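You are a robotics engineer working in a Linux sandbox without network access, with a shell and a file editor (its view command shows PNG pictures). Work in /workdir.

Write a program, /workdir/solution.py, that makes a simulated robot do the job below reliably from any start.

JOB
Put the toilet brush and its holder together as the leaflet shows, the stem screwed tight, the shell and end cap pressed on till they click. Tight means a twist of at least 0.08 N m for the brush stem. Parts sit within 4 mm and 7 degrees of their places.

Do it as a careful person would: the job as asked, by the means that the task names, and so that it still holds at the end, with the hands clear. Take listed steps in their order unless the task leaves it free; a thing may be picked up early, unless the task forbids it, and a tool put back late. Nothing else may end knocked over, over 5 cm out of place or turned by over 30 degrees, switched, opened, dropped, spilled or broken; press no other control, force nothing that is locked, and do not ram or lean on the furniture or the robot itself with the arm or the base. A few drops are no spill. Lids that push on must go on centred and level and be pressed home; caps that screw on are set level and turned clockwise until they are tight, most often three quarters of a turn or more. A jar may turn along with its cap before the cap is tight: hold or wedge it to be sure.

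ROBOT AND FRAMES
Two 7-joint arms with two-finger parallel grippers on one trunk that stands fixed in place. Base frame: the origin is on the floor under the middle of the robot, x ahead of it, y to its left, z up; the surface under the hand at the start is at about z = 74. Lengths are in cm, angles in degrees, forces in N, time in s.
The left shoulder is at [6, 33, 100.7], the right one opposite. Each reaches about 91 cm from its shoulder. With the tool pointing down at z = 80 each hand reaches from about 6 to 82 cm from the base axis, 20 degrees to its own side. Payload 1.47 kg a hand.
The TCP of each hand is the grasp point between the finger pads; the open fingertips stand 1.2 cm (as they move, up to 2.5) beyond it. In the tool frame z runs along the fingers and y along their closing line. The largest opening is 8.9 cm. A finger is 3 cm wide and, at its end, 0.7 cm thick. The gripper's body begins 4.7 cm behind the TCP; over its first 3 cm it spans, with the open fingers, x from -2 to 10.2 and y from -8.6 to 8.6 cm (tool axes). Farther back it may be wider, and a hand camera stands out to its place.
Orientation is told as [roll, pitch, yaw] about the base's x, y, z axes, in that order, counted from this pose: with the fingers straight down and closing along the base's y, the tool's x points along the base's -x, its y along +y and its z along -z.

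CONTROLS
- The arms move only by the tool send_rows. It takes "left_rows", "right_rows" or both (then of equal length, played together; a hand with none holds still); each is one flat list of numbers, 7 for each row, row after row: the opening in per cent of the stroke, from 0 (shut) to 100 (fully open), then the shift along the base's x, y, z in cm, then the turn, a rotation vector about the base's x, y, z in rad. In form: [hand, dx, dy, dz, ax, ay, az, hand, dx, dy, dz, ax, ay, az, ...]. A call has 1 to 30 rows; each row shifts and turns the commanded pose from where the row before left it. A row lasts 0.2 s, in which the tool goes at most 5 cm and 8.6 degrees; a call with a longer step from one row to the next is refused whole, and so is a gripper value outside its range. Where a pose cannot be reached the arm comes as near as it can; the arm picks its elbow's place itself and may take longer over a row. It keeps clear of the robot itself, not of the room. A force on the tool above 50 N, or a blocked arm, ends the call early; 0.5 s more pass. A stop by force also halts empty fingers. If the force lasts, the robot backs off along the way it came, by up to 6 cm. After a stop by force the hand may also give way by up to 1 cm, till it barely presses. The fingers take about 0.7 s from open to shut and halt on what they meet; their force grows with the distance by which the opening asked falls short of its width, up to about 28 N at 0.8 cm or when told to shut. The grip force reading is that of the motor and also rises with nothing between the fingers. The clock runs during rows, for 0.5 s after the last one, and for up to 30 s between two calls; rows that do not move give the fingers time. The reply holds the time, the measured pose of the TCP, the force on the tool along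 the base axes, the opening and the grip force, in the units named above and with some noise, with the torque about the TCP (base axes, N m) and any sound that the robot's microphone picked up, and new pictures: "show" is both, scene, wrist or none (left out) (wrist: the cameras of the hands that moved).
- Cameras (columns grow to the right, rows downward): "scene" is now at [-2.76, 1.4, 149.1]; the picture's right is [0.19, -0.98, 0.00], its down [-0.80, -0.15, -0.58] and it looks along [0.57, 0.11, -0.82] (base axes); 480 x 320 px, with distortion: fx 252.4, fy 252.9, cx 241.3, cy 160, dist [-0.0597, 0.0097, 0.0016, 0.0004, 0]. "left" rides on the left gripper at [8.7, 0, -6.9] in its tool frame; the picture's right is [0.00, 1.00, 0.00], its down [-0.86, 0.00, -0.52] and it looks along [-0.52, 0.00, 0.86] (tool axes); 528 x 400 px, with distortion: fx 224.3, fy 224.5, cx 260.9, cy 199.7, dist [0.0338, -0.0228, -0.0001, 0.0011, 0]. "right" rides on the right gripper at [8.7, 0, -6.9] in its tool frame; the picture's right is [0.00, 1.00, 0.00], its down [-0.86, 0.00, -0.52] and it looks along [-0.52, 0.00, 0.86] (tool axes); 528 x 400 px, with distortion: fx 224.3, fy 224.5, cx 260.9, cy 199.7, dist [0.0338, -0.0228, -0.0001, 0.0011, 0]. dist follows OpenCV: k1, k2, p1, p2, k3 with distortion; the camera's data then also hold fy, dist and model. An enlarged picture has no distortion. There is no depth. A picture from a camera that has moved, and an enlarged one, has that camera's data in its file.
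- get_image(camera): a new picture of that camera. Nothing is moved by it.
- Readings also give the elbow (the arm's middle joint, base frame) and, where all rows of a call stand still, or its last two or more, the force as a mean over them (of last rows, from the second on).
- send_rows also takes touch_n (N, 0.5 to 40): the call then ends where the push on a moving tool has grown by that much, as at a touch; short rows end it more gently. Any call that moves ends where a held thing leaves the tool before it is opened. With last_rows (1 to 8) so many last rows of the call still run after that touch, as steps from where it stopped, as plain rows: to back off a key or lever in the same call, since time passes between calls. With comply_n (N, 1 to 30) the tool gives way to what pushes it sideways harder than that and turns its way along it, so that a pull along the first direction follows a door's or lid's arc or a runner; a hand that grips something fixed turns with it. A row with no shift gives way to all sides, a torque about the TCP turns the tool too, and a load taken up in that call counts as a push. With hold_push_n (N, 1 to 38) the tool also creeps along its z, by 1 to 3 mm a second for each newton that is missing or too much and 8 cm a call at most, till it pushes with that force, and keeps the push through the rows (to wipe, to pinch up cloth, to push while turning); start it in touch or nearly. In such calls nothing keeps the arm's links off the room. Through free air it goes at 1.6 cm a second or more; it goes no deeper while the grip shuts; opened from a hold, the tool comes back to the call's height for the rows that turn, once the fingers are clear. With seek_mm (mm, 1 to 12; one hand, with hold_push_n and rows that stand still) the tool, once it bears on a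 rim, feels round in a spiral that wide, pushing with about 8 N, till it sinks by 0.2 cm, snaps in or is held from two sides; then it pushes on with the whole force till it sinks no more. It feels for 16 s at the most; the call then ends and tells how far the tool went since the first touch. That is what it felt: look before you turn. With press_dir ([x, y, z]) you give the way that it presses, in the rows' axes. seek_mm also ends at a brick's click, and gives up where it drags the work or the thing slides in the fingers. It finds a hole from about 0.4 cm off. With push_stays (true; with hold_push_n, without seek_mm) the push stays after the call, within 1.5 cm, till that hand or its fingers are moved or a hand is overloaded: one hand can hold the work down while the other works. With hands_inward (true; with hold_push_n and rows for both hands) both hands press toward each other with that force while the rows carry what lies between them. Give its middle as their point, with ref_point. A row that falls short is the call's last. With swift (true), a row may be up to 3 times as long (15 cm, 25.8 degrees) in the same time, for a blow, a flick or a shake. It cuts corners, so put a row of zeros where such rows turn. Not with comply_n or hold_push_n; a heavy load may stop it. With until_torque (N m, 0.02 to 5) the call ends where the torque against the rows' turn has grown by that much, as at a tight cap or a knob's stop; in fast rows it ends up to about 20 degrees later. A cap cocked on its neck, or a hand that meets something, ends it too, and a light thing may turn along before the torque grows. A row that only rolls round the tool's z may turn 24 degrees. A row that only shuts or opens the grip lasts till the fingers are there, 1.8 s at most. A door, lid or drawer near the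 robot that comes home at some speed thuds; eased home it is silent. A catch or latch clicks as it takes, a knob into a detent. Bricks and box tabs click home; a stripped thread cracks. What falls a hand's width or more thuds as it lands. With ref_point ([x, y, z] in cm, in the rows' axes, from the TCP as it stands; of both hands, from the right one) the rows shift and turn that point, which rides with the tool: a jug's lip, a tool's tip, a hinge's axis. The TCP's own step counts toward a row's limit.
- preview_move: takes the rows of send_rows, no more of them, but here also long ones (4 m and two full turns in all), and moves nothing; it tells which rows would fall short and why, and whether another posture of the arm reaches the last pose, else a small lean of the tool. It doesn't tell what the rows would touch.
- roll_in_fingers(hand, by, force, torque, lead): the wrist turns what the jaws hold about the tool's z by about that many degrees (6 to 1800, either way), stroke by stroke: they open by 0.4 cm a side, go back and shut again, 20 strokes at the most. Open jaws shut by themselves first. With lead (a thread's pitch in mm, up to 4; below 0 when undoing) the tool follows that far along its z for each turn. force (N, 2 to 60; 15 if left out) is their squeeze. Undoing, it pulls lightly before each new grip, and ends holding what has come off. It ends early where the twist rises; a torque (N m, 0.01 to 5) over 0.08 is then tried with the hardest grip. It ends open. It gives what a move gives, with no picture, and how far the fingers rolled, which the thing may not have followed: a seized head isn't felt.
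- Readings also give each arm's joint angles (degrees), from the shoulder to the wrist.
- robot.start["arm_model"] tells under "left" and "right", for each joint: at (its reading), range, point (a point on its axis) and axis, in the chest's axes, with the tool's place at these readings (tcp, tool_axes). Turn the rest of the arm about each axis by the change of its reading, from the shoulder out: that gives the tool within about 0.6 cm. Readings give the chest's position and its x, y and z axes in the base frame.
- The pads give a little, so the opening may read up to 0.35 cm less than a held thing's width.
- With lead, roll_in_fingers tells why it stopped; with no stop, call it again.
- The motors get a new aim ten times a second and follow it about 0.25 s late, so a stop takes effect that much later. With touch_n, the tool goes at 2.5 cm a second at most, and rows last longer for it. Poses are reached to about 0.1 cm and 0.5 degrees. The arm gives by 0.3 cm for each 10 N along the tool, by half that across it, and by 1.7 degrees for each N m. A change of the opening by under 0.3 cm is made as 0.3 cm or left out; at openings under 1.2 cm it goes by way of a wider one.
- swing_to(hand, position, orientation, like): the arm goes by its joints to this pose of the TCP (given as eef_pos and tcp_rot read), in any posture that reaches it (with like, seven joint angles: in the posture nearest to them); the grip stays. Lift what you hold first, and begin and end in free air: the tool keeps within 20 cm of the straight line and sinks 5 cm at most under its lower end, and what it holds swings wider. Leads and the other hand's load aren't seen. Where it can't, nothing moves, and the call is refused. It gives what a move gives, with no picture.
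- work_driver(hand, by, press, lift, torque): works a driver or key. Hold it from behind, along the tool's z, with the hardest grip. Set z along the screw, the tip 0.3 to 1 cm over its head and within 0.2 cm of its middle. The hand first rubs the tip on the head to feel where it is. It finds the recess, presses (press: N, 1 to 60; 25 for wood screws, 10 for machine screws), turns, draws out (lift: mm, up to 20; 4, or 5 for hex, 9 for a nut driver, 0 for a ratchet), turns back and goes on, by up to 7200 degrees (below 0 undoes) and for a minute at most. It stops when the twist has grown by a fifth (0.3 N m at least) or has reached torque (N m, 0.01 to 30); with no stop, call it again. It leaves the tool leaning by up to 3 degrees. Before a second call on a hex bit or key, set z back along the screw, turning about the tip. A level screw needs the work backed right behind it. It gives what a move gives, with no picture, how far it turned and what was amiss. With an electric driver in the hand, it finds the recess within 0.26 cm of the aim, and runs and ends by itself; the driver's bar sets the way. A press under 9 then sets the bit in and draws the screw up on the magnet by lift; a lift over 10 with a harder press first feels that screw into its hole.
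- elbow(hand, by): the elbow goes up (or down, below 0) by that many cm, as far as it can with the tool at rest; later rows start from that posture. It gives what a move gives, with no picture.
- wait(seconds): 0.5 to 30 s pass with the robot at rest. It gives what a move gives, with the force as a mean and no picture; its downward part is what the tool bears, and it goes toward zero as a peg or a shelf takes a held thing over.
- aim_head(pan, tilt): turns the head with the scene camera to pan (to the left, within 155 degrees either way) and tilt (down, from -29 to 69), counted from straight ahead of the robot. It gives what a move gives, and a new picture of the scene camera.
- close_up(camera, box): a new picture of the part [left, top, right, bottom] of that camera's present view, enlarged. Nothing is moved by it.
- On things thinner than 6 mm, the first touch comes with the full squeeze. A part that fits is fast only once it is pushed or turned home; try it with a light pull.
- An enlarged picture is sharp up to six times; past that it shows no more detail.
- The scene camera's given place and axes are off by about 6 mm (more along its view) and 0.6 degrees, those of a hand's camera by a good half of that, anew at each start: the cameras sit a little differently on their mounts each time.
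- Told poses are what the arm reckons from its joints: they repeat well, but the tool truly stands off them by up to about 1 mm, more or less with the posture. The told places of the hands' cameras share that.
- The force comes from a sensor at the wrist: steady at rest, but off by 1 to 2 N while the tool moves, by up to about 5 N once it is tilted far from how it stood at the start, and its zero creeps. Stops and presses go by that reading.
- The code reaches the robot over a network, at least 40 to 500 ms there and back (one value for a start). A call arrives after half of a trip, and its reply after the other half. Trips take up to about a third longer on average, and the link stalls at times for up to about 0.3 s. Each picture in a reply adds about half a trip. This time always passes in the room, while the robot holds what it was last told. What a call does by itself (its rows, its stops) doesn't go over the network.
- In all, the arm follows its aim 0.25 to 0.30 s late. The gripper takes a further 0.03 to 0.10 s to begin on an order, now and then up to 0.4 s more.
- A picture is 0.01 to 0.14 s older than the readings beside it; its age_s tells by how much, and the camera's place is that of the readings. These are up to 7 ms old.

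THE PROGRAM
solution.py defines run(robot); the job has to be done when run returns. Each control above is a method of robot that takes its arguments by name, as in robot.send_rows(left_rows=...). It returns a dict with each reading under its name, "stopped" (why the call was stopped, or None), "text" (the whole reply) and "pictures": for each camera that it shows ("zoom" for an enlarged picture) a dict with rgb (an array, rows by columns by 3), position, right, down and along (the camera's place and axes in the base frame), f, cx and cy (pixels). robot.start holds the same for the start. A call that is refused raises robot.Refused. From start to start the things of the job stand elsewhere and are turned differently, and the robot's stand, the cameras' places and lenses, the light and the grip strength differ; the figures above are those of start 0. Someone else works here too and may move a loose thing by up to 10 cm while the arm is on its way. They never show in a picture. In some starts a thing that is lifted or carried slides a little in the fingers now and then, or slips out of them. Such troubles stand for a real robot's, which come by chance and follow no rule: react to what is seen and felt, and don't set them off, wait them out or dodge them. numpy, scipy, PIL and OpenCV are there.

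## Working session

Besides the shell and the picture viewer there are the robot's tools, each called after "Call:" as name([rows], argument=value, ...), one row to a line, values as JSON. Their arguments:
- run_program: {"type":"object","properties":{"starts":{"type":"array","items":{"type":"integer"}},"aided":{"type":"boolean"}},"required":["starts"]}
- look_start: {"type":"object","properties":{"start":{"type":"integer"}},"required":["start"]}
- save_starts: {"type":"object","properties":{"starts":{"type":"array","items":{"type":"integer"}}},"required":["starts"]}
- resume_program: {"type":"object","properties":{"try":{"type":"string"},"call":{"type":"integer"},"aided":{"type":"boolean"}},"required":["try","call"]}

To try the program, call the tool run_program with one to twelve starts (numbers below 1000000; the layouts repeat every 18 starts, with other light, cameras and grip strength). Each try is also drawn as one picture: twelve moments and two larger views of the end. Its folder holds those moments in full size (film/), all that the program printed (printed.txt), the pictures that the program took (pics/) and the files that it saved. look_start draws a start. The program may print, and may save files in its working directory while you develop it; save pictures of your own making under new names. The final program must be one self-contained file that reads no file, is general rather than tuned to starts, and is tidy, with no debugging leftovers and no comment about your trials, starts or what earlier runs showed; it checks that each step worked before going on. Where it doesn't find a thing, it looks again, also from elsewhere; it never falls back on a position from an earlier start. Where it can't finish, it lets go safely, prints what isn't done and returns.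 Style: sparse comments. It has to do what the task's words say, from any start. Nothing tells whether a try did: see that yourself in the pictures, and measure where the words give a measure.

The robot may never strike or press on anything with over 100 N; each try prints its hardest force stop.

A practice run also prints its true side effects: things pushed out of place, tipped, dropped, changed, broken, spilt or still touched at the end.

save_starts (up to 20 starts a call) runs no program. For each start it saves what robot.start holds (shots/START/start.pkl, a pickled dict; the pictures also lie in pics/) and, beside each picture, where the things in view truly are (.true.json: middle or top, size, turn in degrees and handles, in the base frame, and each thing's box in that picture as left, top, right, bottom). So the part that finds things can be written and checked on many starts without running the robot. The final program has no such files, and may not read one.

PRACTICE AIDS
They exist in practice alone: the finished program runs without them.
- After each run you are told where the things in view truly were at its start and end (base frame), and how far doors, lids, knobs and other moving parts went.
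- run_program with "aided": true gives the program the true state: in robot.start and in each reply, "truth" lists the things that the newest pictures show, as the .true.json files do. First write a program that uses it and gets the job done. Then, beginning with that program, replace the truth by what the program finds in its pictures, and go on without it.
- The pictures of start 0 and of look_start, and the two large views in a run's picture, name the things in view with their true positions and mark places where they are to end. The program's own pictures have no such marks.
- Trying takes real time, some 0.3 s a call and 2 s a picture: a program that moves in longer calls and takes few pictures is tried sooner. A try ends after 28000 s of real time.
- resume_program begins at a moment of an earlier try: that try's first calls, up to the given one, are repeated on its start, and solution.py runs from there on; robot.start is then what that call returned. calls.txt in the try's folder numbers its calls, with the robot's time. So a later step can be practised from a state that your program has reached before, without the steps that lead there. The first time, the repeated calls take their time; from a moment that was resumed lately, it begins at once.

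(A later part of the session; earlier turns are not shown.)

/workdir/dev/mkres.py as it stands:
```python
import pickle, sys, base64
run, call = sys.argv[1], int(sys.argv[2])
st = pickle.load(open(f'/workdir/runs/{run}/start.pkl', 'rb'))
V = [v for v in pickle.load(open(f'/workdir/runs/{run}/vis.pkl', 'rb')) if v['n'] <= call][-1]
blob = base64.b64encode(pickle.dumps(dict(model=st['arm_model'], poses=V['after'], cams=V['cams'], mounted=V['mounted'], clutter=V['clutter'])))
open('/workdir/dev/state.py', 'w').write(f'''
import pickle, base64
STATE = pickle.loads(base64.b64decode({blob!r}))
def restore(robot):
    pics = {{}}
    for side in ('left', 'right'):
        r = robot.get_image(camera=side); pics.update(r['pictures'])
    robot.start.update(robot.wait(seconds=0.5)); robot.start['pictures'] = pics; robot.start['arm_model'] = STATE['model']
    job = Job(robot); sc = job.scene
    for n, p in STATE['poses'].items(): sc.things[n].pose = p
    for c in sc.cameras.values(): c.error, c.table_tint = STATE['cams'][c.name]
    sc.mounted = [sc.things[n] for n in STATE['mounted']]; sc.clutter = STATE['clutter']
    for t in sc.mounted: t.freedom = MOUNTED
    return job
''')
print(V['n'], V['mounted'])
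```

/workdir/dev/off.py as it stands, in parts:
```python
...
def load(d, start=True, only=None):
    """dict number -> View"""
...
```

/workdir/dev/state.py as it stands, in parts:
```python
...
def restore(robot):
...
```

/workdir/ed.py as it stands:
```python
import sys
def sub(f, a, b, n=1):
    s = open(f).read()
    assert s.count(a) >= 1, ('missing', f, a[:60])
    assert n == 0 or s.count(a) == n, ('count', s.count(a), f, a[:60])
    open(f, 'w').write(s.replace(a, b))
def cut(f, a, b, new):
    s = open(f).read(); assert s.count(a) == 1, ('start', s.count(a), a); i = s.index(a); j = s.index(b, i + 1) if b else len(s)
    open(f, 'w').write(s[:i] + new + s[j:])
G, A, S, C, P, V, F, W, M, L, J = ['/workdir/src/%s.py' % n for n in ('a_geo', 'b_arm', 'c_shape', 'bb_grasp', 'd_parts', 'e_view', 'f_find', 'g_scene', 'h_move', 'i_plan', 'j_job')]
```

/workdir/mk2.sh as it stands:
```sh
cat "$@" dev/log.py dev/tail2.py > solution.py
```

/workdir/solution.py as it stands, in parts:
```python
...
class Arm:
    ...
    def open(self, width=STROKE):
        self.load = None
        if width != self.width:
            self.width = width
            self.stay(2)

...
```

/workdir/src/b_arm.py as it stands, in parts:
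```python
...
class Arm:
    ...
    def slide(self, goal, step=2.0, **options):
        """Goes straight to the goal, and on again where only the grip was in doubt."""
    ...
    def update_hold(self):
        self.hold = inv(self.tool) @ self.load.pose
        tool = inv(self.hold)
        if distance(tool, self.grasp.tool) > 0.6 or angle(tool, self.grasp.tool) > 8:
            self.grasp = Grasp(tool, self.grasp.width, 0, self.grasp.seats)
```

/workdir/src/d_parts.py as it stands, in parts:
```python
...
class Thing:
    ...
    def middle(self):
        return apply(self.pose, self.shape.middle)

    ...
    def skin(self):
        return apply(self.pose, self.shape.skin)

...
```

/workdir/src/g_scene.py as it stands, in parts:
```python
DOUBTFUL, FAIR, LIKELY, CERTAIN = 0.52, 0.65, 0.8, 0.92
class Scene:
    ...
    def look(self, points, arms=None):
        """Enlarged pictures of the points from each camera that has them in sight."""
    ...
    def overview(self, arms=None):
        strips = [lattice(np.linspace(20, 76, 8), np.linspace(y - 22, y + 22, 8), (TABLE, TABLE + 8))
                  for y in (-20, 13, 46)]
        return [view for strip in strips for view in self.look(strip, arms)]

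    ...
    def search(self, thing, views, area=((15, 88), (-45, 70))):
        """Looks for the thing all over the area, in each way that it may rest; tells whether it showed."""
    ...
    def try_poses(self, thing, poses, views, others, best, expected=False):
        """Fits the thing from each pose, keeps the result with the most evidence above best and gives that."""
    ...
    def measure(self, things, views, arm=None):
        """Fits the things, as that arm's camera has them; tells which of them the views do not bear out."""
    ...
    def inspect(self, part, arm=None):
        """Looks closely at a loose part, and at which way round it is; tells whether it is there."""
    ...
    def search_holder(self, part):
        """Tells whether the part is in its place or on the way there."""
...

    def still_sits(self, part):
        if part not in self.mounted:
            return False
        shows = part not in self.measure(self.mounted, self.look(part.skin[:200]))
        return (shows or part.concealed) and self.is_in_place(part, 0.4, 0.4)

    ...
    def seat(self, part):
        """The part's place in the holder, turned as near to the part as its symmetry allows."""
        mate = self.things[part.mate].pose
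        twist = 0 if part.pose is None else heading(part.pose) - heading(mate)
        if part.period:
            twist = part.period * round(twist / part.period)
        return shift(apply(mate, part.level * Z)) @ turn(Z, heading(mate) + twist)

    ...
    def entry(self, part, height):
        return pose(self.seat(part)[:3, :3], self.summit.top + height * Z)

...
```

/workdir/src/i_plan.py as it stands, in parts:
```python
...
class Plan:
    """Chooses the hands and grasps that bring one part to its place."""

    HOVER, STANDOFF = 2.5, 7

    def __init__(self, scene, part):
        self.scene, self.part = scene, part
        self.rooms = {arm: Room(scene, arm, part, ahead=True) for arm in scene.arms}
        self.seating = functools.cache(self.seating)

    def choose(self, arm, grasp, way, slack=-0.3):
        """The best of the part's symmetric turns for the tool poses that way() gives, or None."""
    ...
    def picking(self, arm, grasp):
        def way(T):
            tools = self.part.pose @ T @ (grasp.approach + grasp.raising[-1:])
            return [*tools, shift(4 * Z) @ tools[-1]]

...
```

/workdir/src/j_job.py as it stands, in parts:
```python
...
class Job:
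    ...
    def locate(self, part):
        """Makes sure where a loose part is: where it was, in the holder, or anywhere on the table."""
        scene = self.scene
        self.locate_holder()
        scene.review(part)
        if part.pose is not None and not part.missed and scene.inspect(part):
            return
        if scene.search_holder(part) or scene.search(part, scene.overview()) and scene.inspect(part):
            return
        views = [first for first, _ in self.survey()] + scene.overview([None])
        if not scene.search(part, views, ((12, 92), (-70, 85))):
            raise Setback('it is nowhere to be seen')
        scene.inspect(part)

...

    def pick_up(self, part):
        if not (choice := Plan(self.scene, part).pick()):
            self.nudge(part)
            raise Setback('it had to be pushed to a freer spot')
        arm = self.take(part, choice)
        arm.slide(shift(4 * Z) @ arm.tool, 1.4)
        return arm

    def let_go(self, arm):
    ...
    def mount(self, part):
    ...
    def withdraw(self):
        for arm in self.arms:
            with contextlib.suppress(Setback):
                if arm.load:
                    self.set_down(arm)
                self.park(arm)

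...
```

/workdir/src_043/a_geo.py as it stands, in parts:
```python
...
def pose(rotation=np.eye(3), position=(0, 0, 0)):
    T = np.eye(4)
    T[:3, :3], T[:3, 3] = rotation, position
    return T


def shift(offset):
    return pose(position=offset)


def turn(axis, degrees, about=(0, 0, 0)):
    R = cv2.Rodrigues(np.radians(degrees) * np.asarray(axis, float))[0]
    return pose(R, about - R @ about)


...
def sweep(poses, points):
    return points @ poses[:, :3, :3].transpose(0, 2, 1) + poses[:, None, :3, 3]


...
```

Call:
run_program(starts=[1035,1036,1037,1038,1039,1040,1041,1042,1043,1048,1052], aided=true)

```text
start 1035: the program ran to its end; ended at 590 s after 413 calls; force stops 0; side effects: none; picture: runs/047_start1035/film.png
truly, at the start (base frame, cm): holder foot middle [41.2, 16.5, 74.9], turned 122.0 degrees; drip cup middle [39.5, 50.9, 79.6], turned 122.0 degrees; brush head middle [29.7, 5.8, 80.9], turned 13.0 degrees; splash guard middle [25.7, 54.4, 75.9], turned 177.0 degrees; handle grip middle [57.3, -20.9, 79.0], turned 74.0 degrees; holder shell middle [58.1, 54.6, 77.5], turned -19.0 degrees; brush stem middle [52.8, -17.1, 83.0], turned -91.0 degrees; end cap middle [32.9, 32.4, 75.0], turned 39.0 degrees; cistern block box middle [56.0, -28.5, 78.1], turned -86.0 degrees; cistern block box middle [65.0, -28.0, 78.1], turned -96.0 degrees; brush parts board middle [42.9, -11.4, 75.6], turned -91.0 degrees; brush leaflet middle [73.3, 23.6, 87.3], turned -95.0 degrees; yellow display tray left inner wall middle [60.5, -38.1, 74.1], turned to 0.0 degrees (shut 90.0, open 0.0); yellow display tray left wall top middle [60.5, -41.0, 74.1], turned to 0.0 degrees (shut 90.0, open 0.0); yellow display tray left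 front ear middle [51.1, -43.9, 74.1], turned to 0.0 degrees (shut 90.0, open 0.0); yellow display tray left outer wall middle [60.5, -44.0, 74.1], turned to 0.0 degrees (shut 90.0, open 0.0)
truly, at the end (base frame, cm): holder foot middle [41.5, 16.6, 74.9], turned 124.0 degrees; drip cup middle [41.6, 16.6, 81.7], turned 122.0 degrees; brush head middle [41.7, 16.5, 84.2], turned 121.0 degrees; splash guard middle [41.7, 16.5, 87.0], turned 122.0 degrees; handle grip middle [41.7, 16.5, 101.3], turned 142.0 degrees; holder shell middle [41.5, 16.6, 80.1], turned -56.0 degrees; brush stem middle [41.7, 16.5, 98.3], turned -50.0 degrees; end cap middle [41.7, 16.5, 106.6], turned 15.0 degrees; cistern block box middle [56.0, -28.5, 78.1], turned -86.0 degrees; yellow display tray left front ear middle [51.1, -43.9, 74.1], turned to 0.0 degrees (shut 90.0, open 0.0); holder parts board middle [42.3, 50.6, 74.5], turned -79.0 degrees; yellow display tray left inner wall middle [60.5, -38.1, 74.1], turned to 0.0 degrees (shut 90.0, open 0.0); cistern block box middle [65.0, -28.0, 78.1], turned -96.0 degrees; yellow display tray left wall top middle [60.5, -41.0, 74.1], turned to 0.0 degrees (shut 90.0, open 0.0); yellow display tray left outer wall middle [60.5, -44.0, 74.1], turned to 0.0 degrees (shut 90.0, open 0.0); brush parts board middle [42.9, -11.4, 75.6], turned -91.0 degrees
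truly, parts that move: yellow display tray left inner wall turns from 90 (shut) to 0 (open) degrees: 0 at the start, 0 to 0 on the way, 0 at the end; yellow display tray left wall top turns from 90 (shut) to 0 (open) degrees: 0 at the start, 0 to 0 on the way, 0 at the end; yellow display tray left front ear turns from 90 (shut) to 0 (open) degrees: 0 at the start, 0 to 0 on the way, 0 at the end; yellow display tray left outer wall turns from 90 (shut) to 0 (open) degrees: 0 at the start, 0 to 0 on the way, 0 at the end; yellow display tray left back ear turns from 90 (shut) to 0 (open) degrees: 0 at the start, 0 to 0 on the way, 0 at the end

start 1036: the program ran to its end; ended at 1034 s after 605 calls; force stops 0; side effects: none; picture: runs/047_start1036/film.png
truly, at the start (base frame, cm): holder foot middle [52.3, 9.0, 74.9], turned -85.0 degrees; drip cup middle [46.7, 36.5, 79.6], turned 100.0 degrees; brush head middle [38.9, 13.9, 80.9], turned -16.0 degrees; splash guard middle [33.5, 24.2, 75.6], turned -91.0 degrees; handle grip middle [63.7, 4.9, 78.2], turned -174.0 degrees; holder shell middle [55.9, 43.8, 77.7], turned -143.0 degrees; brush stem middle [58.0, -19.1, 83.0], turned -85.0 degrees; end cap middle [63.9, -32.2, 75.0], turned -165.0 degrees; brush parts board middle [47.6, -14.6, 75.6], turned -85.0 degrees; holder parts board middle [45.1, 39.7, 74.5], turned -82.0 degrees; cistern block box middle [61.0, -38.5, 78.1], turned -86.0 degrees; brush leaflet middle [77.8, 7.8, 87.3], turned -89.0 degrees; cistern block box middle [70.0, -38.0, 78.1], turned -96.0 degrees
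truly, at the end (base frame, cm): holder foot middle [52.4, 8.9, 74.9], turned -84.0 degrees; drip cup middle [52.4, 8.9, 81.7], turned -86.0 degrees; brush head middle [52.5, 8.8, 84.2], turned -84.0 degrees; splash guard middle [52.5, 8.9, 87.0], turned -86.0 degrees; handle grip middle [52.5, 8.8, 101.3], turned 140.0 degrees; holder shell middle [52.4, 8.9, 80.1], turned 96.0 degrees; brush stem middle [52.5, 8.8, 98.3], turned -103.0 degrees; end cap middle [52.5, 8.8, 106.6], turned 38.0 degrees; cistern block box middle [61.0, -38.5, 78.1], turned -86.0 degrees; bleach ticket middle [53.6, 72.2, 77.1], turned -90.0 degrees; brush parts board middle [47.6, -14.6, 75.6], turned -85.0 degrees
truly, parts that move: yellow display tray left inner wall turns from 90 (shut) to 0 (open) degrees: 0 at the start, 0 to 0 on the way, 0 at the end; yellow display tray left front ear turns from 90 (shut) to 0 (open) degrees: 0 at the start, 0 to 0 on the way, 0 at the end; yellow display tray left wall top turns from 90 (shut) to 0 (open) degrees: 0 at the start, 0 to 0 on the way, 0 at the end; yellow display tray left outer wall turns from 90 (shut) to 0 (open) degrees: 0 at the start, 0 to 0 on the way, 0 at the end; yellow display tray left back ear turns from 90 (shut) to 0 (open) degrees: 0 at the start, 0 to 0 on the way, 0 at the end

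start 1037: the program ran to its end; ended at 776 s after 500 calls; force stops 0; side effects: none; picture: runs/047_start1037/film.png
truly, at the start (base frame, cm): holder foot middle [49.5, 17.7, 74.9], turned 18.0 degrees; drip cup middle [47.1, 45.9, 79.6], turned -81.0 degrees; brush head middle [41.9, 2.3, 80.9], turned 166.0 degrees; splash guard middle [59.9, 51.7, 76.0], turned 36.0 degrees; handle grip middle [36.6, 15.2, 78.2], turned -89.0 degrees; holder shell middle [55.3, 32.3, 77.2], turned 128.0 degrees; brush stem middle [58.5, -19.5, 83.0], turned -90.0 degrees; end cap middle [50.5, -8.5, 75.8], turned 1.0 degrees; brush parts board middle [48.5, -14.0, 75.6], turned -90.0 degrees; holder parts board middle [47.1, 45.9, 74.5], turned -81.0 degrees; cistern block box middle [61.0, -33.5, 78.1], turned -86.0 degrees
truly, at the end (base frame, cm): holder foot middle [49.2, 17.5, 74.9], turned 22.0 degrees; drip cup middle [49.3, 17.5, 81.7], turned -159.0 degrees; brush head middle [49.4, 17.6, 84.2], turned -158.0 degrees; splash guard middle [49.3, 17.6, 87.0], turned 21.0 degrees; handle grip middle [49.4, 17.6, 101.3], turned -66.0 degrees; holder shell middle [49.2, 17.5, 80.1], turned -157.0 degrees; brush stem middle [49.4, 17.6, 98.3], turned -72.0 degrees; end cap middle [49.4, 17.6, 106.6], turned 46.0 degrees; cistern block box middle [61.0, -33.5, 78.1], turned -86.0 degrees; holder parts board middle [47.1, 45.9, 74.5], turned -81.0 degrees; yellow display tray left front ear middle [56.1, -48.9, 74.1], turned to 0.0 degrees (shut 90.0, open 0.0); brush parts board middle [48.5, -14.0, 75.6], turned -90.0 degrees; bleach ticket middle [53.6, 77.2, 77.1], turned -90.0 degrees
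truly, parts that move: yellow display tray left front ear turns from 90 (shut) to 0 (open) degrees: 0 at the start, 0 to 0 on the way, 0 at the end; yellow display tray left inner wall turns from 90 (shut) to 0 (open) degrees: 0 at the start, 0 to 0 on the way, 0 at the end; yellow display tray left wall top turns from 90 (shut) to 0 (open) degrees: 0 at the start, 0 to 0 on the way, 0 at the end; yellow display tray left outer wall turns from 90 (shut) to 0 (open) degrees: 0 at the start, 0 to 0 on the way, 0 at the end; yellow display tray left back ear turns from 90 (shut) to 0 (open) degrees: 0 at the start, 0 to 0 on the way, 0 at the end

start 1038: the program ran to its end; ended at 705 s after 529 calls; force stops 0; side effects: none; picture: runs/047_start1038/film.png
truly, at the start (base frame, cm): holder foot middle [48.5, 15.3, 74.9], turned -134.0 degrees; drip cup middle [45.2, 42.7, 79.6], turned -20.0 degrees; brush head middle [41.4, 1.3, 75.0], turned 17.0 degrees; splash guard middle [51.0, 52.5, 76.0], turned 1.0 degrees; handle grip middle [53.8, -21.6, 79.0], turned -81.0 degrees; holder shell middle [31.6, 28.2, 76.9], turned -160.0 degrees; brush stem middle [49.6, -23.8, 83.0], turned -93.0 degrees; end cap middle [32.3, 17.3, 75.0], turned 84.0 degrees; cistern block box middle [56.0, -33.5, 78.1], turned -86.0 degrees; cistern block box middle [65.0, -33.0, 78.1], turned -96.0 degrees; yellow display tray left inner wall middle [60.5, -43.1, 74.1], turned to 0.0 degrees (shut 90.0, open 0.0); yellow display tray left wall top middle [60.5, -46.0, 74.1], turned to 0.0 degrees (shut 90.0, open 0.0); yellow display tray left front ear middle [51.1, -48.9, 74.1], turned to 0.0 degrees (shut 90.0, open 0.0); yellow display tray left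 outer wall middle [60.5, -49.0, 74.1], turned to 0.0 degrees (shut 90.0, open 0.0); yellow display tray left back ear middle [69.9, -48.9, 74.1], turned to 0.0 degrees (shut 90.0, open 0.0); brush parts board middle [39.9, -17.7, 75.6], turned -93.0 degrees
truly, at the end (base frame, cm): holder foot middle [48.2, 15.5, 74.9], turned -131.0 degrees; drip cup middle [48.2, 15.5, 81.7], turned 47.0 degrees; brush head middle [48.2, 15.5, 84.2], turned -131.0 degrees; splash guard middle [48.2, 15.6, 87.0], turned 47.0 degrees; handle grip middle [48.2, 15.5, 101.3], turned -69.0 degrees; holder shell middle [48.2, 15.5, 80.1], turned 49.0 degrees; brush stem middle [48.2, 15.5, 98.3], turned 23.0 degrees; end cap middle [48.2, 15.5, 106.6], turned 108.0 degrees; cistern block box middle [56.0, -33.5, 78.1], turned -86.0 degrees; yellow display tray left front ear middle [51.1, -48.9, 74.1], turned to 0.0 degrees (shut 90.0, open 0.0); holder parts board middle [41.2, 45.3, 74.5], turned -94.0 degrees; bleach ticket middle [48.6, 77.2, 77.1], turned -90.0 degrees; cistern block box middle [65.0, -33.0, 78.1], turned -96.0 degrees; small toilet cleaner bottle middle [61.6, 70.1, 82.9], turned 78.0 degrees; yellow display tray left inner wall middle [60.5, -43.1, 74.1], turned to 0.0 degrees (shut 90.0, open 0.0); toilet cleaner ticket middle [53.4, 77.2, 77.1], turned -90.0 degrees
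truly, parts that move: yellow display tray left inner wall turns from 90 (shut) to 0 (open) degrees: 0 at the start, 0 to 0 on the way, 0 at the end; yellow display tray left wall top turns from 90 (shut) to 0 (open) degrees: 0 at the start, 0 to 0 on the way, 0 at the end; yellow display tray left front ear turns from 90 (shut) to 0 (open) degrees: 0 at the start, 0 to 0 on the way, 0 at the end; yellow display tray left outer wall turns from 90 (shut) to 0 (open) degrees: 0 at the start, 0 to 0 on the way, 0 at the end; yellow display tray left back ear turns from 90 (shut) to 0 (open) degrees: 0 at the start, 0 to 0 on the way, 0 at the end

start 1039: the program ran to its end; ended at 832 s after 459 calls; force stops 0; side effects: none; picture: runs/047_start1039/film.png
truly, at the start (base frame, cm): holder foot middle [49.5, 22.5, 74.9], turned 1.0 degrees; drip cup middle [38.8, 52.1, 79.6], turned -92.0 degrees; brush head middle [39.5, 7.9, 80.9], turned 49.0 degrees; splash guard middle [32.9, 34.4, 75.2], turned 33.0 degrees; handle grip middle [49.7, 6.9, 78.2], turned -68.0 degrees; holder shell middle [54.8, 50.5, 77.6], turned 74.0 degrees; brush stem middle [55.6, -18.6, 83.0], turned -89.0 degrees; end cap middle [59.5, 2.1, 75.0], turned -98.0 degrees; brush parts board middle [45.5, -13.3, 75.6], turned -89.0 degrees; brush leaflet middle [74.5, 21.1, 87.3], turned -85.0 degrees; cistern block box middle [56.0, -28.5, 78.1], turned -86.0 degrees; cistern block box middle [65.0, -28.0, 78.1], turned -96.0 degrees; holder parts board middle [38.8, 52.1, 74.5], turned -92.0 degrees; yellow display tray left inner wall middle [60.5, -38.1, 74.1], turned to 0.0 degrees (shut 90.0, open 0.0); yellow display tray left front ear middle [51.1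, -43.9, 74.1], turned to 0.0 degrees (shut 90.0, open 0.0); yellow display tray left wall top middle [60.5, -41.0, 74.1], turned to 0.0 degrees (shut 90.0, open 0.0)
truly, at the end (base frame, cm): holder foot middle [49.5, 22.4, 74.9], turned 1.0 degrees; drip cup middle [49.4, 22.4, 81.7], turned 179.0 degrees; brush head middle [49.5, 22.4, 84.2], turned 0.0 degrees; splash guard middle [49.4, 22.3, 87.0], turned -1.0 degrees; handle grip middle [49.5, 22.4, 101.3], turned -46.0 degrees; holder shell middle [49.5, 22.4, 80.1], turned -179.0 degrees; brush stem middle [49.5, 22.4, 98.3], turned 65.0 degrees; end cap middle [49.5, 22.4, 106.6], turned -80.0 degrees; cistern block box middle [56.0, -28.5, 78.1], turned -86.0 degrees; holder parts board middle [38.8, 52.1, 74.5], turned -92.0 degrees; yellow display tray left front ear middle [51.1, -43.9, 74.1], turned to 0.0 degrees (shut 90.0, open 0.0); yellow display tray left inner wall middle [60.5, -38.1, 74.1], turned to 0.0 degrees (shut 90.0, open 0.0); cistern block box middle [65.0, -28.0, 78.1], turned -96.0 degrees; brush parts board middle [45.5, -13.3, 75.6], turned -89.0 degrees; yellow display tray left wall top middle [60.5, -41.0, 74.1], turned to 0.0 degrees (shut 90.0, open 0.0); yellow display tray left outer wall middle [60.5, -44.0, 74.1], turned to 0.0 degrees (shut 90.0, open 0.0)
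truly, parts that move: yellow display tray left inner wall turns from 90 (shut) to 0 (open) degrees: 0 at the start, 0 to 0 on the way, 0 at the end; yellow display tray left front ear turns from 90 (shut) to 0 (open) degrees: 0 at the start, 0 to 0 on the way, 0 at the end; yellow display tray left wall top turns from 90 (shut) to 0 (open) degrees: 0 at the start, 0 to 0 on the way, 0 at the end; yellow display tray left outer wall turns from 90 (shut) to 0 (open) degrees: 0 at the start, 0 to 0 on the way, 0 at the end; yellow display tray front wall turns from 90 (shut) to 0 (open) degrees: 0 at the start, 0 to 0 on the way, 0 at the end; yellow display tray left back ear turns from 90 (shut) to 0 (open) degrees: 0 at the start, 0 to 0 on the way, 0 at the end

start 1040: the program ran to its end; ended at 1140 s after 877 calls; force stops 0; side effects: none; picture: runs/047_start1040/film.png
truly, at the start (base frame, cm): holder foot middle [52.6, 6.6, 74.9], turned 97.0 degrees; drip cup middle [48.3, 44.8, 79.6], turned 48.0 degrees; brush head middle [40.1, -32.5, 81.0], turned -51.0 degrees; splash guard middle [59.9, 40.1, 76.0], turned 84.0 degrees; handle grip middle [48.9, -24.3, 79.0], turned -80.0 degrees; holder shell middle [48.4, 21.7, 76.9], turned 123.0 degrees; brush stem middle [56.0, -23.4, 83.0], turned -100.0 degrees; end cap middle [66.9, -17.5, 75.0], turned 70.0 degrees; brush leaflet middle [77.1, 15.6, 87.3], turned -90.0 degrees; brush parts board middle [47.1, -16.3, 75.6], turned -100.0 degrees; holder parts board middle [45.6, 41.9, 74.5], turned -93.0 degrees; cistern block box middle [61.0, -38.5, 78.1], turned -86.0 degrees
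truly, at the end (base frame, cm): holder foot middle [52.6, 6.6, 74.9], turned 97.0 degrees; drip cup middle [54.0, 6.6, 88.9], turned -84.0 degrees; brush head middle [40.1, -32.5, 81.0], turned -51.0 degrees; splash guard middle [59.9, 40.1, 76.0], turned 84.0 degrees; handle grip middle [48.9, -24.3, 79.0], turned -80.0 degrees; holder shell middle [52.6, 6.6, 80.1], turned 97.0 degrees; brush stem middle [56.0, -23.4, 83.0], turned -100.0 degrees; end cap middle [66.9, -17.5, 75.0], turned 70.0 degrees; cistern block box middle [61.0, -38.5, 78.1], turned -86.0 degrees; bleach ticket middle [53.6, 72.2, 77.1], turned -90.0 degrees; brush parts board middle [47.1, -16.3, 75.6], turned -100.0 degrees; holder parts board middle [45.6, 41.9, 74.5], turned -93.0 degrees
truly, parts that move: yellow display tray left inner wall turns from 90 (shut) to 0 (open) degrees: 0 at the start, 0 to 0 on the way, 0 at the end

start 1041: the program ran to its end; ended at 783 s after 612 calls; force stops 0; side effects: none; picture: runs/047_start1041/film.png
truly, at the start (base frame, cm): holder foot middle [53.9, 23.2, 74.9], turned -26.0 degrees; drip cup middle [52.0, 50.7, 79.6], turned -41.0 degrees; brush head middle [78.3, -4.0, 80.9], turned 86.0 degrees; splash guard middle [48.2, 36.1, 75.2], turned -2.0 degrees; handle grip middle [38.5, -7.1, 79.0], turned -24.0 degrees; holder shell middle [69.1, 57.1, 77.1], turned -173.0 degrees; brush stem middle [58.7, -12.6, 83.0], turned -97.0 degrees; end cap middle [62.7, 10.1, 75.0], turned 77.0 degrees; brush parts board middle [49.4, -5.9, 75.6], turned -97.0 degrees; cistern block box middle [66.0, -28.5, 78.1], turned -86.0 degrees; cistern block box middle [75.0, -28.0, 78.1], turned -96.0 degrees; yellow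 display tray left front ear middle [61.1, -43.9, 74.1], turned to 0.0 degrees (shut 90.0, open 0.0); yellow display tray left inner wall middle [70.5, -38.0, 74.1], turned to 0.0 degrees (shut 90.0, open 0.0)
truly, at the end (base frame, cm): holder foot middle [53.8, 23.2, 74.9], turned -25.0 degrees; drip cup middle [53.7, 23.2, 81.7], turned -27.0 degrees; brush head middle [53.7, 23.2, 84.2], turned -25.0 degrees; splash guard middle [53.7, 23.2, 87.0], turned -27.0 degrees; handle grip middle [53.7, 23.2, 101.3], turned 22.0 degrees; holder shell middle [53.8, 23.2, 80.1], turned -25.0 degrees; brush stem middle [53.7, 23.2, 98.3], turned -168.0 degrees; end cap middle [53.7, 23.2, 106.6], turned -81.0 degrees; holder parts board middle [49.9, 52.7, 74.5], turned -95.0 degrees; cistern block box middle [66.0, -28.5, 78.1], turned -86.0 degrees; yellow display tray left front ear middle [61.1, -43.9, 74.1], turned to 0.0 degrees (shut 90.0, open 0.0)
truly, parts that move: yellow display tray left front ear turns from 90 (shut) to 0 (open) degrees: 0 at the start, 0 to 0 on the way, 0 at the end; yellow display tray left inner wall turns from 90 (shut) to 0 (open) degrees: 0 at the start, 0 to 0 on the way, 0 at the end; yellow display tray left wall top turns from 90 (shut) to 0 (open) degrees: 0 at the start, 0 to 0 on the way, 0 at the end; yellow display tray left outer wall turns from 90 (shut) to 0 (open) degrees: 0 at the start, 0 to 0 on the way, 0 at the end; yellow display tray left back ear turns from 90 (shut) to 0 (open) degrees: 0 at the start, 0 to 0 on the way, 0 at the end

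start 1042: the program ran to its end; ended at 643 s after 486 calls; force stops 0; side effects: none; picture: runs/047_start1042/film.png
truly, at the start (base frame, cm): holder foot middle [47.6, 12.7, 74.9], turned -162.0 degrees; drip cup middle [43.4, 43.0, 79.6], turned 138.0 degrees; brush head middle [26.4, 2.5, 80.9], turned 157.0 degrees; splash guard middle [36.7, 27.1, 75.2], turned -41.0 degrees; handle grip middle [35.9, 12.7, 78.2], turned 22.0 degrees; holder shell middle [62.5, 48.0, 77.3], turned 49.0 degrees; brush stem middle [50.5, -21.4, 83.0], turned -92.0 degrees; end cap middle [42.0, -2.9, 75.0], turned -77.0 degrees; brush parts board middle [40.6, -15.6, 75.6], turned -92.0 degrees; cistern block box middle [56.0, -33.5, 78.1], turned -86.0 degrees; cistern block box middle [65.0, -33.0, 78.1], turned -96.0 degrees; brush leaflet middle [70.4, 11.5, 87.3], turned -89.0 degrees; yellow display tray left inner wall middle [60.5, -43.1, 74.1], turned to 0.0 degrees (shut 90.0, open 0.0); yellow display tray left wall top middle [60.5, -46.0, 74.1], turned to 0.0 degrees (shut 90.0, open 0.0)
truly, at the end (base frame, cm): holder foot middle [47.8, 12.9, 74.9], turned -158.0 degrees; drip cup middle [47.9, 12.9, 81.7], turned -160.0 degrees; brush head middle [47.8, 12.9, 84.2], turned -159.0 degrees; splash guard middle [47.8, 12.9, 87.0], turned 20.0 degrees; handle grip middle [47.8, 12.9, 101.3], turned 89.0 degrees; holder shell middle [47.8, 12.9, 80.1], turned -158.0 degrees; brush stem middle [47.8, 12.9, 98.3], turned -44.0 degrees; end cap middle [47.8, 12.9, 106.6], turned -10.0 degrees; cistern block box middle [56.0, -33.5, 78.1], turned -86.0 degrees; yellow display tray left front ear middle [51.1, -48.9, 74.1], turned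 to 0.0 degrees (shut 90.0, open 0.0); brush parts board middle [40.6, -15.6, 75.6], turned -92.0 degrees; holder parts board middle [43.5, 46.3, 74.5], turned -91.0 degrees; bleach ticket middle [48.6, 77.2, 77.1], turned -90.0 degrees; cistern block box middle [65.0, -33.0, 78.1], turned -96.0 degrees; small toilet cleaner bottle middle [61.5, 70.1, 82.9], turned 78.0 degrees; yellow display tray left inner wall middle [60.5, -43.1, 74.1], turned to 0.0 degrees (shut 90.0, open 0.0)
truly, parts that move: yellow display tray left inner wall turns from 90 (shut) to 0 (open) degrees: 0 at the start, 0 to 0 on the way, 0 at the end; yellow display tray left wall top turns from 90 (shut) to 0 (open) degrees: 0 at the start, 0 to 0 on the way, 0 at the end; yellow display tray left front ear turns from 90 (shut) to 0 (open) degrees: 0 at the start, 0 to 0 on the way, 0 at the end; yellow display tray left outer wall turns from 90 (shut) to 0 (open) degrees: 0 at the start, 0 to 0 on the way, 0 at the end; yellow display tray left back ear turns from 90 (shut) to 0 (open) degrees: 0 at the start, 0 to 0 on the way, 0 at the end

start 1043: the program ran to its end; ended at 643 s after 511 calls; force stops 0; side effects: none; picture: runs/047_start1043/film.png
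truly, at the start (base frame, cm): holder foot middle [50.3, 8.9, 74.9], turned 172.0 degrees; drip cup middle [48.1, 36.0, 79.6], turned 144.0 degrees; brush head middle [57.1, -0.7, 80.9], turned -72.0 degrees; splash guard middle [35.4, 21.8, 75.2], turned -10.0 degrees; handle grip middle [66.5, -21.1, 78.2], turned 48.0 degrees; holder shell middle [52.3, 23.8, 76.9], turned -7.0 degrees; brush stem middle [51.3, -27.0, 83.0], turned -88.0 degrees; end cap middle [33.0, -2.9, 75.0], turned -2.0 degrees; brush parts board middle [41.0, -21.9, 75.6], turned -88.0 degrees; cistern block box middle [56.0, -38.5, 78.1], turned -86.0 degrees; cistern block box middle [65.0, -38.0, 78.1], turned -96.0 degrees; brush leaflet middle [73.9, 9.2, 87.3], turned -100.0 degrees; holder parts board middle [43.5, 41.0, 74.5], turned -90.0 degrees; yellow display tray left inner wall middle [60.5, -48.1, 74.1], turned to 0.0 degrees (shut 90.0, open 0.0); yellow display tray left front ear middle [51.1, -53.9, 74.1], turned to 0.0 degrees (shut 90.0, open 0.0); yellow display tray left wall top middle [60.5, -51.0, 74.1], turned to 0.0 degrees (shut 90.0, open 0.0)
truly, at the end (base frame, cm): holder foot middle [50.7, 9.0, 74.9], turned 176.0 degrees; drip cup middle [50.6, 9.1, 81.7], turned 175.0 degrees; brush head middle [50.6, 9.0, 84.2], turned -6.0 degrees; splash guard middle [50.6, 9.0, 87.0], turned -5.0 degrees; handle grip middle [50.6, 9.0, 101.3], turned 138.0 degrees; holder shell middle [50.7, 9.0, 80.1], turned -4.0 degrees; brush stem middle [50.6, 9.0, 98.3], turned -64.0 degrees; end cap middle [50.6, 9.0, 106.6], turned 20.0 degrees; cistern block box middle [56.0, -38.5, 78.1], turned -86.0 degrees; brush parts board middle [41.0, -21.9, 75.6], turned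 -88.0 degrees; bleach ticket middle [48.6, 72.2, 77.1], turned -90.0 degrees; toilet cleaner ticket middle [53.4, 72.2, 77.1], turned -90.0 degrees; small toilet cleaner bottle middle [61.5, 65.1, 82.9], turned 78.0 degrees; cistern block box middle [65.0, -38.0, 78.1], turned -96.0 degrees; yellow display tray left front ear middle [51.1, -53.9, 74.1], turned to 0.0 degrees (shut 90.0, open 0.0); small floor cleaner bottle middle [61.6, 74.0, 82.9], turned -100.0 degrees
truly, parts that move: yellow display tray left inner wall turns from 90 (shut) to 0 (open) degrees: 0 at the start, 0 to 0 on the way, 0 at the end; yellow display tray left front ear turns from 90 (shut) to 0 (open) degrees: 0 at the start, 0 to 0 on the way, 0 at the end; yellow display tray left wall top turns from 90 (shut) to 0 (open) degrees: 0 at the start, 0 to 0 on the way, 0 at the end; yellow display tray left outer wall turns from 90 (shut) to 0 (open) degrees: 0 at the start, 0 to 0 on the way, 0 at the end; yellow display tray left back ear turns from 90 (shut) to 0 (open) degrees: 0 at the start, 0 to 0 on the way, 0 at the end

start 1048: the program ran to its end; ended at 785 s after 472 calls; force stops 0; side effects: none; picture: runs/047_start1048/film.png
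truly, at the start (base frame, cm): holder foot middle [55.6, 22.2, 74.9], turned -150.0 degrees; drip cup middle [47.6, 46.9, 79.6], turned 74.0 degrees; brush head middle [63.5, 4.4, 80.9], turned 140.0 degrees; splash guard middle [37.4, 14.5, 75.2], turned 131.0 degrees; handle grip middle [53.4, -19.9, 79.0], turned -84.0 degrees; holder shell middle [73.1, 55.4, 76.9], turned -99.0 degrees; brush stem middle [57.6, -16.7, 83.0], turned -86.0 degrees; end cap middle [54.7, 32.5, 75.0], turned -55.0 degrees; brush parts board middle [47.2, -11.9, 75.6], turned -86.0 degrees; cistern block box middle [61.0, -28.5, 78.1], turned -86.0 degrees; brush leaflet middle [77.8, 21.0, 87.3], turned -91.0 degrees; holder parts board middle [46.0, 51.1, 74.5], turned -76.0 degrees
truly, at the end (base frame, cm): holder foot middle [55.6, 21.9, 74.9], turned -153.0 degrees; drip cup middle [55.6, 21.9, 81.7], turned 25.0 degrees; brush head middle [55.6, 21.8, 84.2], turned -154.0 degrees; splash guard middle [55.6, 21.9, 87.0], turned -156.0 degrees; handle grip middle [55.6, 21.8, 101.3], turned -40.0 degrees; holder shell middle [55.6, 21.9, 80.1], turned 27.0 degrees; brush stem middle [55.6, 21.8, 98.3], turned -30.0 degrees; end cap middle [55.6, 21.8, 106.6], turned -166.0 degrees; cistern block box middle [61.0, -28.5, 78.1], turned -86.0 degrees; holder parts board middle [46.0, 51.1, 74.5], turned -76.0 degrees; yellow display tray left front ear middle [56.1, -43.9, 74.1], turned to 0.0 degrees (shut 90.0, open 0.0); brush parts board middle [47.2, -11.9, 75.6], turned -86.0 degrees
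truly, parts that move: yellow display tray left front ear turns from 90 (shut) to 0 (open) degrees: 0 at the start, 0 to 0 on the way, 0 at the end; yellow display tray left inner wall turns from 90 (shut) to 0 (open) degrees: 0 at the start, 0 to 0 on the way, 0 at the end; yellow display tray left wall top turns from 90 (shut) to 0 (open) degrees: 0 at the start, 0 to 0 on the way, 0 at the end; yellow display tray left outer wall turns from 90 (shut) to 0 (open) degrees: 0 at the start, 0 to 0 on the way, 0 at the end; yellow display tray front wall turns from 90 (shut) to 0 (open) degrees: 0 at the start, 0 to 0 on the way, 0 at the end; yellow display tray left back ear turns from 90 (shut) to 0 (open) degrees: 0 at the start, 0 to 0 on the way, 0 at the end

start 1052: the program ran to its end; ended at 594 s after 429 calls; force stops 0; side effects: none; picture: runs/047_start1052/film.png
truly, at the start (base frame, cm): holder foot middle [48.1, 22.9, 74.9], turned -126.0 degrees; drip cup middle [38.7, 54.3, 79.6], turned 91.0 degrees; brush head middle [36.1, -6.7, 81.7], turned -120.0 degrees; splash guard middle [45.4, 39.2, 75.7], turned 126.0 degrees; handle grip middle [26.9, 0.6, 79.0], turned -29.0 degrees; holder shell middle [66.8, 56.6, 76.9], turned 127.0 degrees; brush stem middle [49.4, -6.0, 83.0], turned -99.0 degrees; end cap middle [62.5, -1.0, 75.0], turned -47.0 degrees; brush parts board middle [40.4, 1.0, 75.6], turned -99.0 degrees; cistern block box middle [56.0, -23.5, 78.1], turned -86.0 degrees; cistern block box middle [65.0, -23.0, 78.1], turned -96.0 degrees; brush leaflet middle [68.6, 25.8, 87.3], turned -90.0 degrees; holder parts board middle [41.5, 51.6, 74.5], turned -87.0 degrees; yellow display tray left inner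 wall middle [60.5, -33.1, 74.1], turned to 0.0 degrees (shut 90.0, open 0.0); yellow display tray left front ear middle [51.1, -38.9, 74.1], turned to 0.0 degrees (shut 90.0, open 0.0); yellow display tray left wall top middle [60.5, -36.0, 74.1], turned to 0.0 degrees (shut 90.0, open 0.0)
truly, at the end (base frame, cm): holder foot middle [48.1, 23.0, 74.9], turned -127.0 degrees; drip cup middle [48.1, 23.0, 81.7], turned 52.0 degrees; brush head middle [48.1, 23.0, 84.2], turned -127.0 degrees; splash guard middle [48.1, 23.0, 87.0], turned 52.0 degrees; handle grip middle [48.1, 23.0, 101.3], turned -28.0 degrees; holder shell middle [48.1, 23.0, 80.1], turned 54.0 degrees; brush stem middle [48.1, 23.0, 98.3], turned -52.0 degrees; end cap middle [48.1, 23.0, 106.6], turned 42.0 degrees; yellow display tray left front ear middle [51.1, -38.9, 74.1], turned to 0.0 degrees (shut 90.0, open 0.0); cistern block box middle [56.0, -23.5, 78.1], turned -86.0 degrees; holder parts board middle [41.5, 51.6, 74.5], turned -87.0 degrees; yellow display tray front wall middle [51.0, -53.0, 74.1], turned to 0.0 degrees (shut 90.0, open 0.0); yellow display tray left wall top middle [60.5, -36.0, 74.1], turned to 0.0 degrees (shut 90.0, open 0.0); yellow display tray left inner wall middle [60.5, -33.1, 74.1], turned to 0.0 degrees (shut 90.0, open 0.0); yellow display tray left outer wall middle [60.5, -39.0, 74.1], turned to 0.0 degrees (shut 90.0, open 0.0); cistern block box middle [65.0, -23.0, 78.1], turned -96.0 degrees
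truly, parts that move: yellow display tray left inner wall turns from 90 (shut) to 0 (open) degrees: 0 at the start, 0 to 0 on the way, 0 at the end; yellow display tray left front ear turns from 90 (shut) to 0 (open) degrees: 0 at the start, 0 to 0 on the way, 0 at the end; yellow display tray left wall top turns from 90 (shut) to 0 (open) degrees: 0 at the start, 0 to 0 on the way, 0 at the end; yellow display tray left outer wall turns from 90 (shut) to 0 (open) degrees: 0 at the start, 0 to 0 on the way, 0 at the end; yellow display tray left back ear turns from 90 (shut) to 0 (open) degrees: 0 at the start, 0 to 0 on the way, 0 at the end; yellow display tray front wall turns from 90 (shut) to 0 (open) degrees: 0 at the start, 0 to 0 on the way, 0 at the end
```

```bash
cd /workdir; cat src/*.py > solution.py; cp -r src src_047; cat > dev/msgs.sh <<'E'
for d in runs/$1_*; do echo "${d##*start}: $(grep -E '^[a-z]+: |^Stopped|^Not done|^The brush|Traceback' $d/printed.txt | sed 's/The brush and.*/OK/' | uniq -c | tr -s ' ' | tr '\n' ';' | cut -c1-420)"; done
E
bash dev/msgs.sh 047; python3 dev/odd.py 047 2>&1 | grep -v 'press:d cap' | cut -c1-200 | head; python3 - <<'E'
import pickle
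L = pickle.load(open('runs/047_start1040/log.pkl','rb')); last=None
for e in L:
    for t in e[3].get('truth', []):
        if t['name']=='drip cup' and (last is None or max(abs(a-b) for a,b in zip(last,t['centre']))>0.5):
            print(e[0], e[1][:4], t['centre'], t['yaw'], t['tilt'], end=' | '); last=t['centre']
E
```

```text
1035:  1 OK;
1036:  1 cup: the fingers did not get hold of it; 2 cup: it had to be pushed to a freer spot; 1 OK;
1037:  1 stem: it is not tight yet; 1 OK;
1038:  1 guard: it slipped out of the fingers; 1 stem: it is not as it was; 2 stem: no hand can bring it to its place; 1 OK;
1039:  1 stem: it is not as it was; 1 OK;
1040:  1 shell: it slipped out of the fingers; 1 cup: it slipped out of the fingers; 11 cup: it is nowhere to be seen; 1 Stopped: the cup could not be put in its place.; 1 Not done. These are not in their places: cup, head, guard, stem, grip, cap.;
1041:  1 shell: it slipped out of the fingers; 1 cup: it is not where it was seen; 1 cup: it slipped out of the fingers; 1 stem: it is not where it was seen; 1 stem: it slipped out of the fingers; 1 stem: something is in the way of the fingers; 1 OK;
1042:  1 stem: it is not tight yet; 1 OK;
1043:  1 shell: the fingers did not get hold of it; 1 stem: it is not tight yet; 1 OK;
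1048:  1 head: it did not go in; 2 head: no hand can bring it to its place; 1 OK;
1052:  1 OK;
047_start1035 330 press: grip moved brush stem [-0.3 -0.6  0. ] 0 | 331 press: grip moved brush stem [0.4 0.6 0. ] 0
047_start1036 163 attempt:p cup moved arts board [-0.8 -0.4  0. ] -1 | 201 attempt:p cup moved lash guard [-0.9 -0.3  0. ] 12 | 202 attempt:p cup moved lash guard [-1.1 -0.3  0. ] 15 | 202 attempt:p c
047_start1037 272 screw: stem moved lash guard [-0.2 -0.2  0.7] 52
047_start1038 297 hand_over: stem moved andle grip [-2.7  4.5  0.2] 3 | 297 hand_over: stem moved arts board [-2.9  3.8  0.2] 3 | 298 hand_over: stem moved andle grip [-1.7  5.   0.5] -12 | 298 hand_o
047_start1040 
047_start1041 
047_start1042 286 screw: stem moved lash guard [0.1 0.3 0.7] 23
047_start1052 
1 aim_ [48.3, 44.8, 79.6] 48.0 0 | 155 send [48.4, 44.7, 83.6] 48.0 1 | 156 swin [49.3, 35.3, 87.4] 14.0 5 | 157 swin [50.4, 25.8, 91.2] -19.0 5 | 158 swin [51.6, 16.3, 94.9] -52.0 4 | 159 swin [52.7, 6.7, 98.2] -83.0 1 | 160 send [54.0, 6.6, 88.9] -84.0 22 | 
```

```bash
cd /workdir && cat > dev/seg.sh <<'E'
grep -v ' pic ' runs/$1/printed.txt | sed -n "/#$2 /,\$p" | sed "s/'press_dir': \[0, 0, -1\]//; s/'hold_push_n'/hp/; s/; the commanded pose.*//; s/the force on the tool changed by as much as was asked//; s/ ; .* ; .*//" | cut -c1-${4:-170} | head -$3
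E
grep -n '<< take' runs/047_start1038/printed.txt | cut -c1-100 | sed -n 6,9p; bash dev/seg.sh 047_start1038 288 22; python3 - <<'E'
import pickle
L = pickle.load(open('runs/047_start1038/log.pkl','rb'))
for name in ('brush stem', 'brush parts board'):
  last=None; print(name)
  for e in L[:310] if 'stem' in name else L:
    for t in e[3].get('truth', []):
        if t['name']==name and (last is None or max(abs(a-b) for a,b in zip(last,t['centre']))>0.4):
            print(e[0], e[1][:4], t['centre'], t['yaw'], t['tilt'], end=' | '); last=t['centre']
E
```

```text
372:<< take right c0.0 seatsFalse [-0.85  0.    9.61] [ 0.94  0.   -0.34]
453:<< take left c0.0 seatsTrue [-0.   0.  16.1] [ 0.  0. -1.]
524:<< take left c0.0 seatsTrue [-0.   0.   7.7] [ 0.  0. -1.]
576:<< take left c0.3 seatsTrue [-0.    0.    2.85] [ 0.  0. -1.]
 #288 t346 swin R  [46.43, -29.6, 86.49] [-0.4, -70.2, 63.0] F [2.0, 0.3, -0.6] op 3.41 
 #289 t347 send2 R  [46.45, -29.53, 86.53] [0.6, -69.8, 62.0] F [1.6, 0.5, -0.4] op 3.41 
  V45 measure lrs stem [ 49.47 -23.84  83.01] l0 e1.08/1.12 err[-0.1 -0.   0. ]
  flip stem [ 0. -0.  1.] 1.515
 #293 t348 send2 R  [46.96, -29.86, 86.45] [0.4, -70.6, 67.4] F [1.8, 0.6, -0.6] op 3.41 
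 #294 t353 send18 R {'touch_n': 6} [49.21, -24.71, 84.35] [0.6, -69.9, 67.9] F [2.2, 0.8, -0.8] op 3.41 
 #295 t354 send2 R  [49.21, -24.72, 84.36] [0.5, -69.9, 68.0] F [2.2, 0.5, -0.4] op 1.17 
<< take right c0.0 seatsFalse [-0.85  0.    9.61] [ 0.94  0.   -0.34]
 #296 t356 send7 R  [49.18, -24.69, 88.35] [0.6, -69.9, 67.9] F [2.1, 0.5, -1.2] op 1.17 
>> hand_over right 
 #297 t358 swin R  [48.14, -18.57, 88.77] [10.4, -58.6, 70.7] F [2.4, -1.0, -3.5] op 1.17 
 #298 t359 swin R  [46.83, -12.27, 89.33] [13.3, -46.1, 77.2] F [1.0, -1.4, -1.8] op 1.17 
 #299 t360 swin R  [45.66, -6.17, 89.91] [11.4, -35.0, 83.4] F [1.1, -5.6, 4.0] op 1.17 
 #300 t361 send2 R  [45.46, -5.87, 89.79] [11.3, -34.5, 83.5] F [0.6, -6.7, 5.9] op 1.17 
>> take stem 
 #301 t363 send2 L  [34.14, 59.96, 113.15] [-0.1, -23.9, -68.1] F [0.5, -0.9, -0.2] op 3.37 
 #302 t364 swin L  [52.41, 34.25, 106.47] [21.8, -22.2, -130.1] F [0.5, -0.9, -0.2] op 3.37 
 #303 t367 swin L  [47.08, 2.1, 99.42] [35.0, -9.3, -179.8] F [0.6, -1.6, -0.2] op 3.37 
 #304 t369 send2 L  [47.02, 1.94, 99.47] [35.0, -9.3, 179.7] F [0.5, -1.7, -0.2] op 3.37 
  V46 measure lrs stem [44.63 -6.53 85.29] l16 e1.03/1.07 err[-0.1 -0.2  0.1]
  flip stem [0.15 0.23 0.96] 2.003
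stem: it is not as it was
brush stem
1 aim_ [49.6, -23.8, 83.0] -93.0 0 | 296 send [49.5, -23.8, 84.3] -97.0 0 | 297 swin [47.8, -18.3, 84.6] -87.0 11 | 298 swin [46.2, -12.3, 85.1] -101.0 14 | 299 swin [45.0, -6.7, 85.6] -104.0 16 | 304 send [44.7, -6.3, 85.2] -105.0 16 | brush parts board
1 aim_ [39.9, -17.7, 75.6] -93.0 0 | 297 swin [37.0, -13.9, 75.8] -90.0 1 | 298 swin [36.2, -6.3, 76.1] -102.0 3 | 299 swin [35.5, -0.8, 76.5] -105.0 5 | 301 send [35.4, -0.3, 76.4] -106.0 4 | 310 send [35.2, 0.0, 76.0] -106.0 2 | 312 swin [33.8, 1.6, 75.6] -106.0 0 | 
```

```bash
cd /workdir && cat > /tmp/e.py <<'E'
from ed import *
sub(L, "HOVER, STANDOFF = 2.5, 7", "HOVER, LIFT, STANDOFF = 2.5, 6, 7")
sub(L, "shift(4 * Z) @ tools[-1]]", "shift(self.LIFT * Z) @ tools[-1]]")
sub(J, '''    def pick_up(self, part):
''', '''    def pick_up(self, part):
        """Lifts the part till it is seen to be clear of any socket or peg."""
''')
sub(J, '''        arm.slide(shift(4 * Z) @ arm.tool, 1.4)
        return arm
''', '''        height = part.middle[2] + Plan.LIFT
        for _ in range(3):
            arm.slide(shift((height - part.middle[2]) * Z) @ arm.tool, 1.4)
            self.scene.measure([part], self.scene.look(part.skin[:200]), arm)
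            arm.update_hold()
            if part.middle[2] > height - 1:
                break
        return arm
''')
sub(W, "    def still_sits(", '''    def search_rim(self, part):
        """Tells whether the part leans in the holder or is caught in its mouth."""
        places = np.array([place @ turn(axis, tilt) for place in (self.entry(part, -1), self.seat(part) @ shift(Z))
                           for axis in (Y, X) for tilt in (12, -12, 25, -25, 40, -40)])
        views = self.look(sweep(places, part.shape.skin[:20]).reshape(-1, 3))
        return self.try_poses(part, places, views, self.found, LIKELY, expected=True) > LIKELY

    def still_sits(''')
sub(J, '''        if scene.search_holder(part) or scene.search(part, scene.overview()) and scene.inspect(part):
            return
''', '''        if scene.search_holder(part) or scene.search(part, scene.overview()) and scene.inspect(part):
            return
        if scene.search_rim(part) and scene.inspect(part):
            return
''')
E
PYTHONPATH=. python3 /tmp/e.py; cat > dev/y3.py <<'E'
def run(robot):
    job = restore(robot); sc = job.scene
    sc.things['cup'].pose = None
    try:
        for n in ('cup', 'head'): job.mount(sc.things[n])
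    except Setback as e: print('END', e)
    job.withdraw()
E
python3 dev/mkres.py 047_start1040 162 && bash mk2.sh src/*.py dev/state.py dev/y3.py
```

```text
151 ['foot', 'shell']
```

Call:
resume_program(try="047_start1040", call=162, aided=true)

```text
start 1040: the program ran to its end; ended at 385 s after 120 calls; force stops 0; side effects: none; picture: runs/048_start1040/film.png
truly, at the start (base frame, cm): holder foot middle [52.6, 6.6, 74.9], turned 97.0 degrees; drip cup middle [48.3, 44.8, 79.6], turned 48.0 degrees; brush head middle [40.1, -32.5, 81.0], turned -51.0 degrees; splash guard middle [59.9, 40.1, 76.0], turned 84.0 degrees; handle grip middle [48.9, -24.3, 79.0], turned -80.0 degrees; holder shell middle [48.4, 21.7, 76.9], turned 123.0 degrees; brush stem middle [56.0, -23.4, 83.0], turned -100.0 degrees; end cap middle [66.9, -17.5, 75.0], turned 70.0 degrees; brush leaflet middle [77.1, 15.6, 87.3], turned -90.0 degrees; brush parts board middle [47.1, -16.3, 75.6], turned -100.0 degrees; holder parts board middle [45.6, 41.9, 74.5], turned -93.0 degrees; cistern block box middle [61.0, -38.5, 78.1], turned -86.0 degrees
truly, at the end (base frame, cm): holder foot middle [52.6, 6.6, 74.9], turned 97.0 degrees; drip cup middle [52.6, 6.7, 81.7], turned 97.0 degrees; brush head middle [52.6, 6.7, 84.2], turned -83.0 degrees; splash guard middle [59.9, 40.1, 76.0], turned 84.0 degrees; handle grip middle [48.9, -24.3, 79.0], turned -80.0 degrees; holder shell middle [52.6, 6.6, 80.1], turned 97.0 degrees; brush stem middle [56.0, -23.4, 83.0], turned -100.0 degrees; end cap middle [66.9, -17.5, 75.0], turned 70.0 degrees; cistern block box middle [61.0, -38.5, 78.1], turned -86.0 degrees; bleach ticket middle [53.6, 72.2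, 77.1], turned -90.0 degrees; brush parts board middle [47.1, -16.3, 75.6], turned -100.0 degrees; holder parts board middle [45.6, 41.9, 74.5], turned -93.0 degrees
truly, parts that move: yellow display tray left inner wall turns from 90 (shut) to 0 (open) degrees: 0 at the start, 0 to 0 on the way, 0 at the end; yellow display tray left front ear turns from 90 (shut) to 0 (open) degrees: 0 at the start, 0 to 0 on the way, 0 at the end; yellow display tray left wall top turns from 90 (shut) to 0 (open) degrees: 0 at the start, 0 to 0 on the way, 0 at the end; yellow display tray left outer wall turns from 90 (shut) to 0 (open) degrees: 0 at the start, 0 to 0 on the way, 0 at the end; yellow display tray front wall turns from 90 (shut) to 0 (open) degrees: 0 at the start, 0 to 0 on the way, 0 at the end
```

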